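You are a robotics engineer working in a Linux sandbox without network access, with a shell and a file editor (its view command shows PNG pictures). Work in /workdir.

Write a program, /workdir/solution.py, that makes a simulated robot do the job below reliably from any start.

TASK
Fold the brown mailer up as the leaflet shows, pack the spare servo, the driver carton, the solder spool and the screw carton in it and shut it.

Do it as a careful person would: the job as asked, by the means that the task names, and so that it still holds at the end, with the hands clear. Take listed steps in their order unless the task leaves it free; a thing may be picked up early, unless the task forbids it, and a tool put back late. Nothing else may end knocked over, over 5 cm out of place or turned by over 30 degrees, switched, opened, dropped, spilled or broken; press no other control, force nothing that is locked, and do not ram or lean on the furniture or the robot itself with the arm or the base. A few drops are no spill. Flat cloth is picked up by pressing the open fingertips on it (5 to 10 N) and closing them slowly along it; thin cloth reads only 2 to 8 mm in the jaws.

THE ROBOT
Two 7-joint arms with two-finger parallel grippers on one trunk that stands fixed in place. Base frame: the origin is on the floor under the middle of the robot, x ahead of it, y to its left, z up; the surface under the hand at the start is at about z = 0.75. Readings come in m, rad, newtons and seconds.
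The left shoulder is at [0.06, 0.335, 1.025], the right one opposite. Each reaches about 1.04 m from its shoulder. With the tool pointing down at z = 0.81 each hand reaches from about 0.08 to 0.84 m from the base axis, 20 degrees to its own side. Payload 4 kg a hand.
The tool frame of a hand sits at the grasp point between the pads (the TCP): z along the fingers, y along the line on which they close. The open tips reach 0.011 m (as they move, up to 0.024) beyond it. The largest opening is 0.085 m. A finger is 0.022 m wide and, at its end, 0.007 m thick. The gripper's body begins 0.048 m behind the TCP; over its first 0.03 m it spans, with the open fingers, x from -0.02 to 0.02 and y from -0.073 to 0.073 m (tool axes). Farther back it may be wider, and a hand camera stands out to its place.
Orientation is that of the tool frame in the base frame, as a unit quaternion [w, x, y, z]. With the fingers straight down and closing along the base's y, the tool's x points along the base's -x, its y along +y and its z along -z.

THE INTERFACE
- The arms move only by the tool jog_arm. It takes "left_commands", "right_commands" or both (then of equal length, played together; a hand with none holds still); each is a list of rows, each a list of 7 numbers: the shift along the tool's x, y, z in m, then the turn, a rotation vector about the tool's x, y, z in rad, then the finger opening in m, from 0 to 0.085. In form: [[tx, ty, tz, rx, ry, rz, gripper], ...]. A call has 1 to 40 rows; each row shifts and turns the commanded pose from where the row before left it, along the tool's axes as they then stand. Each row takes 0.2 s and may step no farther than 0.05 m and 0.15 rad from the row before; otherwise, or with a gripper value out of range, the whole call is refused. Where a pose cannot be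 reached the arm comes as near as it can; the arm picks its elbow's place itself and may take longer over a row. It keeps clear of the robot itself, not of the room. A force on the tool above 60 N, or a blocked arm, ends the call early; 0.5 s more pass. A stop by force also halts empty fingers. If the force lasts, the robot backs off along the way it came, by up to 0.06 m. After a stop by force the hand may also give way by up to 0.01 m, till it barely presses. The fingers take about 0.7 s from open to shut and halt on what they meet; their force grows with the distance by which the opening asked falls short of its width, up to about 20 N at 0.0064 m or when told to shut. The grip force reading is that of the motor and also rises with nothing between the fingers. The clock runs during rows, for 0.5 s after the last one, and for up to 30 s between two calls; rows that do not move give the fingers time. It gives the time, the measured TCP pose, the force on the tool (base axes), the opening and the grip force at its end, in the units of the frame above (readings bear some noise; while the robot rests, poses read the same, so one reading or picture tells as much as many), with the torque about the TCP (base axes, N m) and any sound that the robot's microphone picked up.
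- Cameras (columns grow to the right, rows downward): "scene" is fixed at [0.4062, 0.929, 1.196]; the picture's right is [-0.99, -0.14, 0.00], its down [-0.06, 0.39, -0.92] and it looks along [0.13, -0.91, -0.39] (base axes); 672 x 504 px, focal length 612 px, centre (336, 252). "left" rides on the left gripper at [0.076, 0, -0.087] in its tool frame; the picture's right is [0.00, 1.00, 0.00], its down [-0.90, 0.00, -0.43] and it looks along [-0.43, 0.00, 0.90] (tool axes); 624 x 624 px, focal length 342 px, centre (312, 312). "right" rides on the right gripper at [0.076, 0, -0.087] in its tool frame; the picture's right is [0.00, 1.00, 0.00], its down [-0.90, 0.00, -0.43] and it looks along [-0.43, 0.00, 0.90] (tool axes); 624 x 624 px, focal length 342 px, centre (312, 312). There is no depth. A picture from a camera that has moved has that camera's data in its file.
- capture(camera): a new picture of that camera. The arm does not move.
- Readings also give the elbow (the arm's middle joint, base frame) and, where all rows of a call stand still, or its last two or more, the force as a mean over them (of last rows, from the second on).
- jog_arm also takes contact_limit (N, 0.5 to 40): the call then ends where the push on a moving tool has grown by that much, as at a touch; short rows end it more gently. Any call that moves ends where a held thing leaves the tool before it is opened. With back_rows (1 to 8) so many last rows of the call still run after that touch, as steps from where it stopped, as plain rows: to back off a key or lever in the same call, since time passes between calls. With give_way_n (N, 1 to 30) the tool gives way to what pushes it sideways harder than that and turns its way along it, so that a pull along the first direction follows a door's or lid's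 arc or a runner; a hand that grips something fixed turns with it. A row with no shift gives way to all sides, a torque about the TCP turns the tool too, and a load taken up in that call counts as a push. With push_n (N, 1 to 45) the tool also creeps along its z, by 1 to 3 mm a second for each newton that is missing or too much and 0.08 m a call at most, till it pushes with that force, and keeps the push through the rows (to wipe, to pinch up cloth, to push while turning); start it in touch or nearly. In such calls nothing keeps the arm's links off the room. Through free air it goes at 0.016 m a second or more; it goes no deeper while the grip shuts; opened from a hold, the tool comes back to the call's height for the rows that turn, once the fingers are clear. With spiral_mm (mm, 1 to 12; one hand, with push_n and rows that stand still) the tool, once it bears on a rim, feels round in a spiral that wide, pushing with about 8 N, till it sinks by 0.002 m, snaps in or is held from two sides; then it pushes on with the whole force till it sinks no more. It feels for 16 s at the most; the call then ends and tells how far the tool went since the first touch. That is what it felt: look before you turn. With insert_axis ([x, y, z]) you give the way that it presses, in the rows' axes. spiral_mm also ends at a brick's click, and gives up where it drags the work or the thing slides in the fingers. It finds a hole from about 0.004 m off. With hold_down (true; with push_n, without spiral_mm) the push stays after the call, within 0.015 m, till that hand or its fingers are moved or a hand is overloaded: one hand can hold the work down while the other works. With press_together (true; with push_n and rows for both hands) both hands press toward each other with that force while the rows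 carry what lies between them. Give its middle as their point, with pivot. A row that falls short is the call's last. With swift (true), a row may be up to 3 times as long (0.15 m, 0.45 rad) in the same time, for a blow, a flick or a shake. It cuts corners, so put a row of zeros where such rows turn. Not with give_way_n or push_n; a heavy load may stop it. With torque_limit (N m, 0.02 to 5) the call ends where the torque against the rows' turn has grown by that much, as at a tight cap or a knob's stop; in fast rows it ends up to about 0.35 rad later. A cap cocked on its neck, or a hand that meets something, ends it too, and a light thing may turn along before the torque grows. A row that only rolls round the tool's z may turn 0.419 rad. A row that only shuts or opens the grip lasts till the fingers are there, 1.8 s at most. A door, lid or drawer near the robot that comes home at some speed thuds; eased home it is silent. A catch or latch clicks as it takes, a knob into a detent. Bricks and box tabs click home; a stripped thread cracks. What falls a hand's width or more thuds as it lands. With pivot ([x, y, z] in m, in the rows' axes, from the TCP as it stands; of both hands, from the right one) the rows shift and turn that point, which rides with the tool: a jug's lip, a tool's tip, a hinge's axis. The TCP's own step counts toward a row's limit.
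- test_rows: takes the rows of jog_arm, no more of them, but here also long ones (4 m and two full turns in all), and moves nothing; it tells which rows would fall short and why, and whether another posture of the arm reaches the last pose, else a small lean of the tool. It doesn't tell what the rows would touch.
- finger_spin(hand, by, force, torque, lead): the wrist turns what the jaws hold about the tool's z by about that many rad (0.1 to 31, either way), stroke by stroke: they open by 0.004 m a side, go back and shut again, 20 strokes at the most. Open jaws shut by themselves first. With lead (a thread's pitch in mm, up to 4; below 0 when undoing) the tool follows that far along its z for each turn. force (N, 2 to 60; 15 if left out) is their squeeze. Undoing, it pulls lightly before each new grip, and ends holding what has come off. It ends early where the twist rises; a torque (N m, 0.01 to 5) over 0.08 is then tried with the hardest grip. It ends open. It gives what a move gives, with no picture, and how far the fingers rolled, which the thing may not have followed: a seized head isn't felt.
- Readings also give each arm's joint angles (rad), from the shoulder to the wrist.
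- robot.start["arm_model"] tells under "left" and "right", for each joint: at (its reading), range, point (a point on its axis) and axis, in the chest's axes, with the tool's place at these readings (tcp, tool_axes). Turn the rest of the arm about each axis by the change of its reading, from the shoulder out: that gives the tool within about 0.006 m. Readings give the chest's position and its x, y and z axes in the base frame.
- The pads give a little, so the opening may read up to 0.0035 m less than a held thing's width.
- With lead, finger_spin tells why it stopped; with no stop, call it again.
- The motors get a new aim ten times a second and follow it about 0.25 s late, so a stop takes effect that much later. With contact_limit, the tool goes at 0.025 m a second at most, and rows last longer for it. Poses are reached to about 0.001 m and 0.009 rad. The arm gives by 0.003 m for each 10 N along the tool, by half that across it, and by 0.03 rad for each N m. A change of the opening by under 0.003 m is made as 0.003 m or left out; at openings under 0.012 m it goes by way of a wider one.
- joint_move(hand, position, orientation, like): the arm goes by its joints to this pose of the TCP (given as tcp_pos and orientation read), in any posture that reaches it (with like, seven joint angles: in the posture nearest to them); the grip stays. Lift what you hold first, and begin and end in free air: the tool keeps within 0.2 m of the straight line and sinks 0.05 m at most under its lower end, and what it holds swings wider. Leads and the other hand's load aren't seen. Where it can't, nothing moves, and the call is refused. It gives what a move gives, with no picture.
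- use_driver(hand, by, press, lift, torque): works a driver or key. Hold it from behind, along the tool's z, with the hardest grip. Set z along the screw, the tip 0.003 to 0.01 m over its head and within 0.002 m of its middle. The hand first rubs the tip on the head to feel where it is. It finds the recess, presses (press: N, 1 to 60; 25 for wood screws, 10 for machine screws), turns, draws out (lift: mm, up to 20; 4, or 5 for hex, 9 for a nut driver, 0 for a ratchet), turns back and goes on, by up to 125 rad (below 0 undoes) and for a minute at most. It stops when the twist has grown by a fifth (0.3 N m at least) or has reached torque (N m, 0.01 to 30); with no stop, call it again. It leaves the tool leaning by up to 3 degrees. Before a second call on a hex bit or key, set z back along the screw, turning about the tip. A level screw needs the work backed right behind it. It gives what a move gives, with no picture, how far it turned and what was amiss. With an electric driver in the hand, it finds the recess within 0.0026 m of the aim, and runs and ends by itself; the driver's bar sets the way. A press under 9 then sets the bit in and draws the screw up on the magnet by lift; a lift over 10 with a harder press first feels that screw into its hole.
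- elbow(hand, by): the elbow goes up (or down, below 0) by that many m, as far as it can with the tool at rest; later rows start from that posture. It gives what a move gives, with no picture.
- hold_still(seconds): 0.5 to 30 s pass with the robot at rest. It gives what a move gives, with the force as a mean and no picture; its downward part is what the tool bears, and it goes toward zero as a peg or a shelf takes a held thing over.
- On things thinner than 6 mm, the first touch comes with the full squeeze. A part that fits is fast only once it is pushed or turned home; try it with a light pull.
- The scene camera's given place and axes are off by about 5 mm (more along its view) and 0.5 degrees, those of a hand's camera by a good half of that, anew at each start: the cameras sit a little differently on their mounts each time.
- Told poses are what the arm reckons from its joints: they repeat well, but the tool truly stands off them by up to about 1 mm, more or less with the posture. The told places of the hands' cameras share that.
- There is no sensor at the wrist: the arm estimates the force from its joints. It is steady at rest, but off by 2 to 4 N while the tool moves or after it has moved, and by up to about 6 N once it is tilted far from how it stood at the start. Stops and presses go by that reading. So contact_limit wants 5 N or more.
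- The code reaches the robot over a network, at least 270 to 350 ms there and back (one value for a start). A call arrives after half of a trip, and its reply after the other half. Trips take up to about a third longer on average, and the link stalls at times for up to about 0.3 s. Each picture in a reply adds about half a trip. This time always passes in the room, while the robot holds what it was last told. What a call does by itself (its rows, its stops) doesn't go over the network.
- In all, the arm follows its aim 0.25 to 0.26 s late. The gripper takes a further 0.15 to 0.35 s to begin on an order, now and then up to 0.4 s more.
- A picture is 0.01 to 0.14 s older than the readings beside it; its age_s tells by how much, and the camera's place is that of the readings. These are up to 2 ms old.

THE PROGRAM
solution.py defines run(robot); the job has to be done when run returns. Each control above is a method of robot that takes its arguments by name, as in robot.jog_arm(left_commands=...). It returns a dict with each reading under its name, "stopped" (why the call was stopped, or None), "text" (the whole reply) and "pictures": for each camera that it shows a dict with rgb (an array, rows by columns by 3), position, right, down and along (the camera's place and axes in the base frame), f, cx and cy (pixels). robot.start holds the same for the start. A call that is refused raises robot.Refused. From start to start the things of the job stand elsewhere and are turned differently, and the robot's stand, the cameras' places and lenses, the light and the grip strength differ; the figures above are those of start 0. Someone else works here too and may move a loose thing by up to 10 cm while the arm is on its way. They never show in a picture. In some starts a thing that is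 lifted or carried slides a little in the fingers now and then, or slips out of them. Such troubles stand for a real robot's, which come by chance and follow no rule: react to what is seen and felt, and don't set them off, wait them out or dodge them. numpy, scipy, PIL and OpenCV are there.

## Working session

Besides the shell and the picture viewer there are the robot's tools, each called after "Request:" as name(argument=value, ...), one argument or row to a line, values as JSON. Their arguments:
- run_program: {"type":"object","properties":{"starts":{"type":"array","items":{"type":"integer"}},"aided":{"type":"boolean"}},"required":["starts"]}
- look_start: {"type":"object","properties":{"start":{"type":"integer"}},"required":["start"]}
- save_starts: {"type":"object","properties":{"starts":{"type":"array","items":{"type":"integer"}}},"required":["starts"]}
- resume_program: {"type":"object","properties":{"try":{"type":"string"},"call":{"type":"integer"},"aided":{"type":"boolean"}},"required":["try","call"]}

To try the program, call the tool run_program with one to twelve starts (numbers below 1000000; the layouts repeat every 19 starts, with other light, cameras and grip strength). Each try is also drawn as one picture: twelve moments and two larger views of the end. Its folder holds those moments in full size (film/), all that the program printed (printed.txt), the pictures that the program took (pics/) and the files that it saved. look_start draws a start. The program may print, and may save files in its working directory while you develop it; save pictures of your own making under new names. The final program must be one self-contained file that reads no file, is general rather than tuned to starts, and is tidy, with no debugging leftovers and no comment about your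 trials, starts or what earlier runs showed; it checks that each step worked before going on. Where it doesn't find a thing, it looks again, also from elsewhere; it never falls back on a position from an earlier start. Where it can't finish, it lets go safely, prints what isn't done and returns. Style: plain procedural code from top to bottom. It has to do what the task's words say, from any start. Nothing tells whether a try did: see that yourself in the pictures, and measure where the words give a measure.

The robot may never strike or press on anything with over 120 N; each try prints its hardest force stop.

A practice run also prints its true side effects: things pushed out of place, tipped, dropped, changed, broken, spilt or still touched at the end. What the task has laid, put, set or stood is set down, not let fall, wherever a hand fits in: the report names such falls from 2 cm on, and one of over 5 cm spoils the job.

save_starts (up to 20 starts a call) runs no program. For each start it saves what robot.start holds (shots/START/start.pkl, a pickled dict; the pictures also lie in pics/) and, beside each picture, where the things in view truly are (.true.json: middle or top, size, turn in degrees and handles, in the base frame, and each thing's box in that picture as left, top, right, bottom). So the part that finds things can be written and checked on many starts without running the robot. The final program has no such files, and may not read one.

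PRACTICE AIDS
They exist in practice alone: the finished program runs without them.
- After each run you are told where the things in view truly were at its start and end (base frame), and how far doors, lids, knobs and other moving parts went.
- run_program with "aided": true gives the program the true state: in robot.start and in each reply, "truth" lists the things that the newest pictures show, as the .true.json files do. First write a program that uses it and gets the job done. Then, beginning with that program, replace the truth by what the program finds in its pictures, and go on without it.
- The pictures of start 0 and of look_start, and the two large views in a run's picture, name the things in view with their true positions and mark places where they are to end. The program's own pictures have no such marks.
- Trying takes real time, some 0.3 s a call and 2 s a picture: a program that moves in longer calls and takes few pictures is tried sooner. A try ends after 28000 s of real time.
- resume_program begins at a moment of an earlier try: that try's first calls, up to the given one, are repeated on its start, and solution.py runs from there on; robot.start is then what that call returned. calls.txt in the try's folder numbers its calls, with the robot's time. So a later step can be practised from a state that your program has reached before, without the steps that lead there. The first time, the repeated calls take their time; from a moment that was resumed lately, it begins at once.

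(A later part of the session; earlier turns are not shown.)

```bash
cd /workdir; cat runs/048*/log.txt | cut -c1-200
```

```text
#3 exp() call 51 t=116
3 [-0.6 12.5  8. ] [-0.6 -0.4  7. ] [-0.5 -0.2  6.7] [-0.5 -0.2  6.7] [-0.5 -0.2  6.9]
6 [-0.7 12.6  7.8] [-1.2 -2.2 11.9] [-1.3 -2.1 11.8] [-1.1 -1.9 11.9] [-1.1 -1.9 11.8]
9 [-0.9 12.8  7.7] [-1.6 -3.4 15.6] [-1.6 -3.4 15.4] [-1.8 -3.1 15.4] [-1.6 -3.4 15.6]
12 [-1.  12.8  7.7] [-1.9 -3.2 20.1] [-1.9 -3.2 20.2] [-1.9 -3.3 20.1] [-1.7 -3.  20. ]
15 [-1.1 13.   7.7] [-2.5 -4.9 25.4] [-2.4 -4.9 25.3] [-2.4 -4.8 25.4] [-2.5 -4.8 25.6]
18 [-1.4 13.2  7.3] [-3.4 -6.7 30.9] [-3.4 -6.9 31.2] [-3.3 -6.6 30.7] [-3.3 -6.5 30.8]
time: 156.0
left_tcp_pos: [0.5833, 0.191, 0.9498]
left_orientation: [0.002, 0.001, 1.0, 0.002]
left_ft_force: [-0.2, -0.6, -3.3]
left_wrist_torque: [0.23, 0.12, 0.04]
left_grip_width: 0.0
left_finger_force: 32.6
left_joint angles: [-0.202, 0.815, -0.96, 1.272, 0.658, 1.372, 2.419]
left_elbow: [0.3551, 0.3991, 1.3171]
right_tcp_pos: [0.3269, 0.1823, 0.7768]
right_orientation: [-0.184, 0.684, 0.68, 0.187]
right_ft_force: [-3.3, -6.5, 30.8]
right_wrist_torque: [-0.34, 0.2, -0.16]
right_grip_width: 0.0372
right_finger_force: 5.2
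right_joint angles: [0.637, 0.846, -0.436, 1.859, -0.124, 0.063, 0.82]
right_elbow: [0.3152, -0.148, 1.3051]
left joints allow a turn about the tool's z of: [0.873, -6.283]
chest position: [-0.0003, -0.0003, 1.0248]
chest axes: [[1.0, 0.0, 0.0004], [0.0, 1.0, 0.0004], [-0.0004, -0.0004, 1.0]]
END t= 156.0
```

```bash
cd /workdir && ls && wc -l src/*.py dev.py steps*.py ops2.py
```

```text
dev.py
e.py
ed.py
kin.py
lib0.py
lib1.py
mk.py
model.py
ops.py
ops2.py
pics
pr.sh
runs
sheet.py
shots
solution.py
src
start0
steps.py
steps0.py
tools.py
v
  120 src/a_head.py
  155 src/b_vis.py
  130 src/c_move.py
  149 src/d_survey.py
  117 src/e_place.py
  304 src/f_fold.py
    4 src/y_run.py
   68 dev.py
   14 steps.py
    3 steps0.py
  140 ops2.py
 1204 total
```

```bash
cd /workdir && cat src/a_head.py src/b_vis.py
```

```text
"""Fold the brown mailer, pack four spares in it and shut it.

Lengths are in mm and angles in degrees. The mailer's own frame has u along its
long side, v toward the lid and z up; it is worked on with the lid away from the robot.
"""
import re

import cv2
import numpy as np
from scipy.optimize import least_squares
from scipy.sparse import csr_matrix
from scipy.sparse.csgraph import dijkstra
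from scipy.spatial.transform import Rotation

TABLE = 750.0
UP = np.array([0.0, 0.0, 1.0])
HANDS = ('left', 'right')

S = {}          # robot, newest reply, commanded poses, camera corrections, table map
BOX = {}        # the mailer: x, y, yaw and the angle of each crease


# ---------------------------------------------------------------- geometry

def sincos(deg):
    return np.sin(np.radians(deg)), np.cos(np.radians(deg))


def rot(axis, deg):
    x, y, z = np.asarray(axis, float) / np.linalg.norm(axis)
    k = np.array([[0, -z, y], [z, 0, -x], [-y, x, 0]])
    s, c = sincos(deg)
    return np.eye(3) + s * k + (1 - c) * k @ k


def frame(z, x):
    z = np.asarray(z, float) / np.linalg.norm(z)
    x = np.asarray(x, float) - z * (z @ x)
    x /= np.linalg.norm(x)
    return np.column_stack([x, np.cross(z, x), z])


def wrap(deg):
    return (deg + 180) % 360 - 180


def box_frame(box=BOX):
    return np.array([box['x'], box['y'], TABLE]), rot(UP, box['yaw'])


# ---------------------------------------------------------------- the blank

def mirrored(points, su, sv=1):
    return np.array(points, float) * (su, sv)


def both_halves(points):
    return np.vstack([mirrored(points, 1), mirrored(points, -1)[::-1]])


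def blank_panels():
    """Each panel's parent, a point on its crease, the crease's axis and the flat outline."""
    ear = [(80, 57.5), (126.5, 57.5), (130.3, 60), (130.3, 94.5), (104.5, 108.5), (80, 109.5)]
    wing = [(72, 115), (85, 119), (97, 127), (107, 137), (116, 151), (121, 165.5), (121, 193), (72, 211)]
    inner = [(148, 52), (204.8, 49), (204.8, 37), (208, 37), (208, 20), (204.8, 20)]
    panels = {
        'base': (None, None, None, both_halves([(83, -54), (83, 54)])),
        'front': ('base', (0, -54), (-1, 0),
                  both_halves([(4, -102), (10, -107), (11, -112), (81.5, -112), (81.5, -54)])),
        'back': ('base', (0, 54), (1, 0), both_halves([(81.5, 54), (81.5, 112)])),
        'lid': ('back', (0, 112), (1, 0), both_halves([(73.5, 112), (73.5, 216.5)])),
        'flap': ('lid', (0, 216.5), (1, 0),
                 both_halves([(68, 216.5), (68, 248), (65.3, 258), (58, 265.3), (48, 268.2)])),
    }
    for side in (-1, 1):
        axis = (0, -side)
        panels['front ear', side] = ('front', (side * 80, 0), axis, mirrored(ear, side, -1))
        panels['back ear', side] = ('back', (side * 80, 0), axis, mirrored(ear, side))
        panels['outer', side] = ('base', (side * 83, 0), axis,
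                                 mirrored([(83, -55.5), (141, -55.5), (141, 55.5), (83, 55.5)], side))
        panels['top', side] = (('outer', side), (side * 141, 0), axis,
                               mirrored([(141, -53), (148, -53), (148, 53), (141, 53)], side))
        panels['inner', side] = (('top', side), (side * 148, 0), axis,
                                 np.vstack([mirrored(inner, side), mirrored(inner, side, -1)[::-1]]))
        panels['wing', side] = ('lid', (side * 72, 0), axis, mirrored(wing, side))
    return panels


def along_outline(outline, pitch):
    """Points along a closed outline, and the outline's direction at each."""
    points, ways = [], []
    for a, b in zip(outline, np.roll(outline, -1, 0)):
        length = np.linalg.norm(b - a)
        n = int(round(length / pitch))
        points += [a + (b - a) * (k + 0.5) / n for k in range(n)]
        ways += [(b - a) / length] * n
    return np.array(points), np.array(ways)


def slab(outline, z0, z1):
    """Corners, rim points and points a little farther along the rim of an upright prism."""
    points, ways = along_outline(outline, 6)
    return [np.vstack([np.c_[p, np.full(len(p), z)] for z in (z0, z1)])
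            for p in (np.asarray(outline, float), points, points + ways)]


PANELS = blank_panels()
SLABS = {name: slab(panel[3], 0, 3) for name, panel in PANELS.items()}


def mailer_shape(box):
    """The slabs of all panels in the base frame."""
    origin, axes = box_frame(box)
    placed = {'base': (axes, origin)}
    for name, (parent, point, axis, _) in list(PANELS.items())[1:]:
        R, t = placed[parent]
        p, turn = np.array([*point, 1.5]), rot((*axis, 0), box.get(name, 0))
        placed[name] = (R @ turn, t + R @ (p - turn @ p))
    return [[part @ R.T + t for part in SLABS[name]] for name, (R, t) in placed.items()]


# ---------------------------------------------------------------- seeing

def make_view(hand, picture):
    """A hand camera's picture with its pose; 'warmth' is high on card and low on the table."""
    rgb = cv2.GaussianBlur(picture['rgb'].astype(np.float32), (0, 0), 0.7)
    return {'hand': hand, 'rgb': rgb, 'warmth': np.log(rgb[..., 0] + 4) - np.log(rgb[..., 2] + 4),
            'place': 1000 * np.array(picture['position']),
            'axes': np.column_stack([picture['right'], picture['down'], picture['along']]),
            'zoom': max(1, 330 / (1000 * picture['position'][2] - TABLE)),
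            'f': picture['f'], 'centre': np.array([picture['cx'], picture['cy']]) - 0.5}


def mark_card(view):
    """Adds how much each pixel looks like card, and where a black gripper hides the scene."""
    view['card'] = np.float32(np.clip((view['warmth'] - S['table warmth'][view['hand']] - 0.03) / 0.24, 0, 1))
    view['hidden'] = ((view['rgb'].max(2) < 62) & (view['card'] < 0.9)).astype(np.float32)
    view['gain'] = (view['card'] - 0.5) * (1 - view['hidden'])
    return view


def camera_pose(view, mounts=None):
    mount = (mounts or S['mounts'])[view['hand']]
    return (view['place'] + view['axes'] @ mount[:3],
            view['axes'] @ Rotation.from_rotvec(mount[3:], degrees=True).as_matrix())


def project(view, points, mounts=None):
    place, axes = camera_pose(view, mounts)
    local = (points - place) @ axes
    return view['centre'] + view['f'] * local[..., :2] / np.maximum(local[..., 2:], 20)


def sample(image, pixels, outside=0):
    flat = pixels.reshape(-1, pixels.shape[-2], 2).astype(np.float32)
    values = cv2.remap(image, flat, None, cv2.INTER_LINEAR, borderValue=(outside,) * 3)
    return values.reshape(pixels.shape[:-1] + image.shape[2:])


def silhouette(view, shape, scale=1):
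    mask = np.zeros([scale * n for n in view['warmth'].shape], np.uint8)
    for corners, _, _ in shape:
        pixels = np.int32(np.round(((project(view, corners) + 0.5) * scale - 0.5) * 8))
        low, high = np.split(pixels, 2)
        sides = np.stack([low, np.roll(low, 1, 0), np.roll(high, 1, 0), high], 1)
        for face in (low, high, *sides):
            cv2.fillPoly(mask, [face], 1, shift=3)
    return mask


def agreement(views, box):
    """The card-coloured pixels in the mailer's silhouette, less the others."""
    shape = mailer_shape(box)
    return sum(view['gain'][silhouette(view, shape) > 0].sum() for view in views)


def rim_points(shape):
    return np.vstack([part[1] for part in shape])


def contour(view, shape):
    """The rim points that lie on the silhouette: their indices, pixels and outward normals."""
    pixels = project(view, rim_points(shape))
    way = project(view, np.vstack([part[2] for part in shape])) - pixels
    normal = way[:, ::-1] * (1, -1) / (np.linalg.norm(way, axis=1, keepdims=True) + 1e-9)
    mask = silhouette(view, shape, 2)

    def clear(sign):
        probe = pixels[:, None] + sign * normal[:, None] * np.array([0.9, 2.5, 5])[:, None]
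        return sample(mask, 2 * probe + 0.5, outside=1).max(1) == 0

    ahead, behind = clear(1), clear(-1)
    index = np.flatnonzero(ahead != behind)
    return index, pixels[index], normal[index] * np.where(ahead[index], 1, -1)[:, None]


def edge_matches(view, shape, reach, image):
    """Where the picture's edges cross the contour's normals, and which contour points are in sight."""
    index, pixels, normal = contour(view, shape)
    if len(index) == 0:
        return index, pixels, normal, index
    normal = normal * view['zoom']
    steps = np.arange(-reach - 2.5, reach + 2.6, 0.5)
    probe = pixels[:, None] + normal[:, None] * steps[:, None]
    across = normal[:, None, ::-1] * (1.2, -1.2)
    profile = sum(sample(view[image], probe + k * across) for k in (-1, 0, 1)) / 3
    kernel = np.array([1, 1, 1, 1, 1, 0, -1, -1, -1, -1, -1]) / 5
    fall = np.lib.stride_tricks.sliding_window_view(profile, 11, 1) @ kernel
    best = np.clip(fall.argmax(1), 1, fall.shape[1] - 2)
    a, b, c = (fall[np.arange(len(best)), best + k] for k in (-1, 0, 1))
    offset = steps[best + 5] + 0.25 * np.clip((a - c) / np.minimum(a - 2 * b + c, -1e-6), -2, 2)
    target = pixels + normal * offset[:, None]
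    beside = target[:, None] + normal[:, None] * np.array([-3, 3])[:, None]
    in_sight = sample(view['hidden'], beside, outside=1).max(1) < 0.5
    found = in_sight & (b > 0.4) & (b >= np.maximum(a, c))
    return index[found], target[found], normal[found] / view['zoom'] ** 2, index[in_sight]


def refine(views, state, free, shape_of=mailer_shape, image='card', reaches=(9, 4, 2.5), calibrate=False):
    """Fits the free entries of a state (name: expected spread) to the edges in the views.

    With calibrate, the cameras' mounts are fitted too. Returns the share of the contour that fits.
    """
    names = list(free)
    prior = np.r_[[state[n] for n in names], np.zeros(12 * calibrate)]
    spread = np.r_[[free[n] for n in names], [3, 3, 3, 0.4, 0.4, 0.4] * 2 * calibrate]
    x = np.r_[prior[:len(names)], *[S['mounts'][h] for h in HANDS if calibrate]]

    def unpack(x):
        mounts = dict(zip(HANDS, x[-12:].reshape(2, 6))) if calibrate else S['mounts']
        return {**state, **dict(zip(names, x))}, mounts

    def misfit(x):
        trial, mounts = unpack(x)
        points = rim_points(shape_of(trial))
        return np.concatenate([((project(view, points[i], mounts) - target) * normal).sum(1)
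                               for view, (i, target, normal, _) in zip(views, matches)]
                              + [2 * (x - prior) / spread])

    for reach in reaches:
        shape = shape_of(state)
        matches = [edge_matches(view, shape, reach, image) for view in views]
        x = least_squares(misfit, x, loss='cauchy', f_scale=reach / 3, x_scale=spread, max_nfev=12).x
        fitted, S['mounts'] = unpack(x)
        state.update(fitted)
    return (np.abs(misfit(x)[:-len(x)]) < 1.5).sum() / max(30, sum(len(m[3]) for m in matches))


def search(views, box, span, turn, pitch=6):
    """Moves the mailer to where, within a span and a turn, its contour parts card from table best."""
    shape = mailer_shape(box)
    origin = box_frame(box)[0]
    steps = np.arange(-span, span + 1, pitch)
    shifts = np.stack(np.meshgrid(steps, steps, [0]), -1).reshape(-1, 1, 3)
    turns = np.arange(-turn, turn + 1, 3)
    score = np.zeros((len(turns), len(shifts)))
    for view in views:
        index, _, normal = contour(view, shape)
        every = max(1, len(index) // 80)
        points, normal = rim_points(shape)[index[::every]], normal[::every]
        place, axes = camera_pose(view)
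        outward = 7 * normal @ axes[:, :2].T
        for k, angle in enumerate(turns if len(index) else ()):
            for sign in (-1, 1):
                moved = (points + sign * outward - origin) @ rot(UP, angle).T + origin + shifts
                score[k] -= sign * sample(view['gain'], project(view, moved)).sum(1)
    k, n = np.unravel_index(score.argmax(), score.shape)
    box.update(x=box['x'] + shifts[n, 0, 0], y=box['y'] + shifts[n, 0, 1], yaw=wrap(box['yaw'] + turns[k]))


def top_view(view, image, xs, ys, z=TABLE):
    """An image laid flat on the table: rows follow xs, columns ys."""
    grid = np.stack(np.meshgrid(xs, ys, [z], indexing='ij'), -1)[:, :, 0]
    return sample(image, project(view, grid))
```

```bash
cd /workdir && cat src/c_move.py src/d_survey.py
```

```text
# ---------------------------------------------------------------- moving
# A pose is (TCP position, tool axes, finger opening) in the base frame.

DOWN = frame((0, 0, -1), (-1, 0, 0))
FIRST_AZIMUTH = {'left': 150, 'right': -140}    # each wrist turns its camera one full turn on from here
SHOULDERS = {'left': np.array([60, 335]), 'right': np.array([60, -335])}
TO_FRONT, TO_BACK = (0, -1, 0), (0, 1, 0)


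class Trouble(Exception):
    """Something that keeps the job from going on."""


def tip_reach(opening):
    return np.sqrt(57.5 ** 2 - (opening / 2 - 5.5) ** 2) - 33.4


def table_pose(x, y, height, opening=0, azimuth=180):
    """Fingers straight down, their tips at a height over the table."""
    return np.array([x, y, TABLE + height + tip_reach(opening)]), rot(UP, azimuth - 180) @ DOWN, opening


def pose(tip, camera, fingers=(0, 0, -1), opening=0):
    """From the point between the fingertips, the camera's side and the fingers' way, in the mailer's frame."""
    origin, axes = box_frame()
    tool = axes @ frame(fingers, camera)
    return origin + axes @ tip - tool[:, 2] * tip_reach(opening), tool, opening


def leaning(du, dv, deg):
    """The fingers' way when the hand leans toward (du, dv)."""
    s, c = sincos(deg)
    return -du * s, -dv * s, -c


def shifted(start, by=(0, 0, 0), opening=None):
    return start[0] + box_frame()[1] @ by, start[1], start[2] if opening is None else opening


def grip_width(hand):
    return 1000 * S['reply'][hand + '_grip_width']


def measured(hand):
    w, x, y, z = S['reply'][hand + '_orientation']
    return 1000 * np.array(S['reply'][hand + '_tcp_pos']), Rotation.from_quat([x, y, z, w]).as_matrix()


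def fingertips(hand):
    """Where the point between the fingertips truly is, in the mailer's frame."""
    origin, axes = box_frame()
    place, tool = measured(hand)
    return (place + tool[:, 2] * tip_reach(grip_width(hand)) - origin) @ axes


def lean_and_azimuth(hand, tool):
    axis = np.cross(-UP, tool[:, 2])
    lean = axis / max(np.linalg.norm(axis), 1e-12) * np.arctan2(np.linalg.norm(axis), -tool[2, 2])
    x, y, _ = Rotation.from_rotvec(-lean).apply(tool[:, 0])
    return lean, (np.degrees(np.arctan2(y, x)) - FIRST_AZIMUTH[hand]) % 360 + FIRST_AZIMUTH[hand]


def rows_needed(hand, a, b, step, turn):
    (lean_a, azimuth_a), (lean_b, azimuth_b) = (lean_and_azimuth(hand, p[1]) for p in (a, b))
    if abs(azimuth_b - azimuth_a) < 30:
        angle = 1.05 * np.degrees(Rotation.from_matrix(a[1].T @ b[1]).magnitude())
    else:
        angle = np.degrees(np.linalg.norm(lean_b - lean_a)) + abs(azimuth_b - azimuth_a)
    return int(np.ceil(max(1, np.linalg.norm(b[0] - a[0]) / step, angle / turn) - 1e-6))


def between(hand, a, b, t):
    (lean_a, azimuth_a), (lean_b, azimuth_b) = (lean_and_azimuth(hand, p[1]) for p in (a, b))
    tool = (Rotation.from_rotvec(lean_a + (lean_b - lean_a) * t).as_matrix()
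            @ rot(UP, azimuth_a + (azimuth_b - azimuth_a) * t - 180) @ DOWN)
    return a[0] + (b[0] - a[0]) * t, tool, a[2] + (b[2] - a[2]) * t


def row_between(a, b):
    return [*map(float, (b[0] - a[0]) @ a[1] / 1000), *map(float, Rotation.from_matrix(a[1].T @ b[1]).as_rotvec()),
            float(np.clip(b[2] / 1000, 0, 0.085))]


def take_reply(reply):
    S['reply'] = reply
    S['clicks'] += sum(line.count('click') for line in reply['text'].split('\n') if 'heard' in line)


def move(paths, step=35, turn=7.4, settle=0):
    """Takes each hand through its list of poses, the hands keeping time with each other."""
    tracks = {hand: [S['aim'][hand]] for hand in paths}
    for k in range(max(map(len, paths.values()))):
        legs = {hand: (tracks[hand][-1], path[min(k, len(path) - 1)]) for hand, path in paths.items()}
        n = max(rows_needed(hand, *leg, step, turn) for hand, leg in legs.items())
        for hand, leg in legs.items():
            tracks[hand] += [between(hand, *leg, (i + 1) / n) for i in range(n)]
    tracks = {hand: track[1:] + track[-1:] * settle for hand, track in tracks.items()}
    while any(tracks.values()):
        batch = {hand: [S['aim'][hand]] + track[:40] for hand, track in tracks.items()}
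        take_reply(S['robot'].jog_arm(**{hand + '_commands': list(map(row_between, part, part[1:]))
                                         for hand, part in batch.items()}))
        text, stopped = S['reply']['text'], S['reply']['stopped']
        short = re.findall(r'(left|right) hand out of reach.*?short by ([\d.]+) m', text)
        row = re.search(r'row (\d+)', text) if stopped or short else None
        done = min(int(row.group(1)) if row else 40, max(map(len, tracks.values())))
        S['aim'].update({hand: track[done - 1] for hand, track in tracks.items()})
        rest = {hand: [S['aim'][hand]] + tracks.get(hand, [])[done:] for hand in HANDS}
        for hand in HANDS if stopped else dict(short):
            S['aim'][hand] = (*measured(hand), S['aim'][hand][2])
        if stopped and 'left the tool' not in stopped:
            raise Trouble('a move was stopped: ' + stopped)
        if any(float(metres) > 0.02 for _, metres in short):
            raise Trouble('a pose is out of reach')
        if short and not stopped:
            rest = {hand: path[1:] for hand, path in rest.items() if path[1:]}
        if (stopped or short) and rest:
            return move(rest, step, min(1.1 * turn, 8.4))
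        tracks = {hand: track[done:] for hand, track in tracks.items()}


def wait(seconds):
    take_reply(S['robot'].hold_still(seconds=seconds))


def raised(hand, height, opening=None):
    """The hand's aim, lifted straight up till the fingertips are at least that high over the table."""
    place, tool, width = S['aim'][hand]
    return shifted(S['aim'][hand], UP * max(0, TABLE + height - place[2] - tool[2, 2] * tip_reach(width)), opening)


# ---------------------------------------------------------------- finding the mailer and the free room

LOOKOUTS = {'left': (380, 250, 1200), 'right': (380, -130, 1200)}
POSTURES = {'left': [-0.66, 0.26, -1.22, 1.23, 0.25, 1.81, 2.65], 'right': [0.06, 0.28, -0.7, 1.11, 0.18, 1.82, 2.45]}
MAP_X, MAP_Y = np.arange(0, 900, 3.0), np.arange(-480, 720, 3.0)
PLACE_SPREAD = {'x': 20, 'y': 20, 'yaw': 10}


def take_view(hand):
    return make_view(hand, S['robot'].capture(camera=hand)['pictures'][hand])


def middle_of_blank():
    origin, axes = box_frame()
    return origin + axes @ (0, 45, 0)


def overhead():
    """Poses from which both cameras see all of the mailer."""
    x, y, _ = middle_of_blank()
    x, y = np.clip(x, 340, 470), np.clip(y, 60, 220)
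    return {'left': [table_pose(x, y + 160, 240, 85)], 'right': [table_pose(x, y - 140, 240, 85)]}


def fit_mailer(views, creases):
    """Fits the mailer's place and the given creases (name: least and greatest angle) to the views."""
    for name, (low, high) in creases.items():
        angles = np.arange(low, high + 1, 5)
        score = np.array([agreement(views, {**BOX, name: angle}) for angle in angles])
        BOX[name] = angles[np.argmax(score - 0.5 * np.abs(angles - BOX.get(name, 0)))]
    return refine(views, BOX, {**PLACE_SPREAD, **dict.fromkeys(creases, 10)})


def look(creases=None, hands=HANDS):
    """Finds the mailer anew from where the hands are. Tells whether it lay where it was thought to."""
    before = dict(BOX)
    for attempt in range(3):
        views = [mark_card(take_view(hand)) for hand in hands]
        fits = []
        for span, turn in ((0, 0), (36, 15), (132, 60 * (attempt + 1))):
            BOX.update(before)
            if span:
                search(views, BOX, span, turn)
            fits.append((fit_mailer(views, creases or {}), dict(BOX)))
            if fits[-1][0] > 0.75:
                break
        quality, best = max(fits, key=lambda fit: fit[0])
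        if quality > 0.5:
            BOX.update(best)
            return np.hypot(BOX['x'] - before['x'], BOX['y'] - before['y']) + abs(wrap(BOX['yaw'] - before['yaw'])) < 8
        BOX.update(before)
        move({hand: [raised(hand, 200 + 40 * attempt)] for hand in hands}, settle=1)
    raise Trouble('the mailer cannot be made out')


def find_blank(views):
    """The flat blank is the largest patch of card colour."""
    card = sum(top_view(view, view['card'], MAP_X, MAP_Y) for view in views) > 0.6
    card = cv2.morphologyEx(np.uint8(card), cv2.MORPH_OPEN, np.ones((7, 7)))
    count, _, stats, centres = cv2.connectedComponentsWithStats(card)
    if count < 2:
        return False
    column, row = centres[1 + stats[1:, cv2.CC_STAT_AREA].argmax()].astype(int)
    BOX.update(x=MAP_X[row], y=MAP_Y[column], yaw=0)
    search(views, BOX, 84, 180)
    return refine(views, BOX, PLACE_SPREAD, reaches=(12, 6, 4)) > 0.25


def views_all_round():
    """Pictures of the blank with each wrist turned three ways; they tell how the cameras sit."""
    x, y, _ = middle_of_blank()
    x, views = np.clip(x, 380, 460), []
    for hand, other, side, y in (('left', 'right', 1, np.clip(y, 120, 300)), ('right', 'left', -1, np.clip(y, 0, 110))):
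        move({other: [table_pose(380, y - side * 320, 380, 85)]})
        for turn, height in ((0, 235), (90, 270), (180, 235)):
            move({hand: [table_pose(x, y, height, 85, 180 + side * turn)]}, settle=1)
            views.append(mark_card(take_view(hand)))
        move({hand: [table_pose(380, y + side * 260, 380, 85)]})
    return views


def steepness(view):
    light = cv2.GaussianBlur(np.log(view['rgb'] + 8), (0, 0), 1)
    return np.hypot(cv2.Sobel(light, -1, 1, 0), cv2.Sobel(light, -1, 0, 1)).max(2) / 8


def near_edge(views, blank):
    """The table's near edge is the last long line across the map before the blank's middle."""
    line, seen = 0, 0
    for view in views:
        counts = ~blank & (np.abs(MAP_Y - 60) < 420) & (top_view(view, view['rgb'], MAP_X, MAP_Y).max(2) > 0)
        line += np.where(counts, np.minimum(top_view(view, steepness(view), MAP_X, MAP_Y), 0.025), 0).sum(1)
        seen += counts.sum(1)
    rows = np.flatnonzero((line > 0.018 * seen) & (seen > 40) & (MAP_X < BOX['x']))
    if len(rows) == 0:
        raise Trouble('the edge of the table was not found')
    return MAP_X[rows[-1]] - 6


def map_table(views):
    """Notes the table's near edge and how far each spot is from anything that stands on the table."""
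    blank = np.zeros((len(MAP_X), len(MAP_Y)), np.uint8)
    for corners, _, _ in mailer_shape(BOX):
        cv2.fillPoly(blank, [np.int32(np.round((corners[:len(corners) // 2, 1::-1] - (MAP_Y[0], MAP_X[0])) / 3))], 1)
    blank = cv2.dilate(blank, cv2.getStructuringElement(cv2.MORPH_ELLIPSE, (9, 9))) > 0
    S['edge'] = near_edge(views[:2], blank)
    on_table = (MAP_X > S['edge'] + 12)[:, None]
    free, teal = blank | ~on_table, np.zeros_like(blank)
    for view in views:
        tint = view['warmth'] - S['table warmth'][view['hand']]
        plain = (steepness(view) < 0.02) & (tint > -0.08) & (tint < 0.12) & (view['hidden'] == 0)
        bare = np.uint8((top_view(view, np.float32(plain), MAP_X, MAP_Y) > 0.9) & on_table)
        _, parts = cv2.connectedComponents(cv2.morphologyEx(bare, cv2.MORPH_OPEN, np.ones((3, 3))), connectivity=4)
        free |= np.isin(parts, parts[blank & (parts > 0)])
        teal |= (top_view(view, np.float32((tint < -0.4) & (view['hidden'] == 0)), MAP_X, MAP_Y) > 0.9) & on_table
    _, things, stats, _ = cv2.connectedComponentsWithStats(np.uint8(~free | (teal & blank)))
    taken = (things > 0) & (stats[things, cv2.CC_STAT_AREA] > 60)
    for shoulder in SHOULDERS.values():
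        taken |= np.hypot(MAP_X[:, None] - shoulder[0], MAP_Y - shoulder[1]) < 70
    inside, outside = (cv2.distanceTransform(np.uint8(m), cv2.DIST_L2, 5) for m in (taken, ~taken))
    S['room'] = 3 * (outside - inside)


def room(points):
    """The distance from table points to the nearest thing that is in the way."""
    rows = np.clip(((points[..., 0] - MAP_X[0]) / 3 + 0.5).astype(int), 0, len(MAP_X) - 1)
    columns = np.clip(((points[..., 1] - MAP_Y[0]) / 3 + 0.5).astype(int), 0, len(MAP_Y) - 1)
    return S['room'][rows, columns]


def survey():
    for hand in HANDS:
        take_reply(S['robot'].joint_move(hand=hand, position=[c / 1000 for c in LOOKOUTS[hand]],
                                         orientation=[0, 0, 1, 0], like=POSTURES[hand]))
    S['aim'] = {hand: (*measured(hand), 85) for hand in HANDS}
    for ahead in (0, 50, -40):
        move({hand: [(np.add(LOOKOUTS[hand], (ahead, 0, 0)), DOWN, 85)] for hand in HANDS}, settle=1)
        S['mounts'] = {hand: np.zeros(6) for hand in HANDS}
        views = [take_view(hand) for hand in HANDS]
        S['table warmth'] = {view['hand']: np.percentile(top_view(view, view['warmth'], MAP_X[100:205], MAP_Y[110:290]), 35)
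                             for view in views}
        if not find_blank([mark_card(view) for view in views]):
            continue
        views += views_all_round()
        if refine(views, BOX, PLACE_SPREAD, reaches=(12, 5, 2.5, 2.5), calibrate=True) > 0.8:
            return map_table(views)
    raise Trouble('the flat mailer was not found')
```

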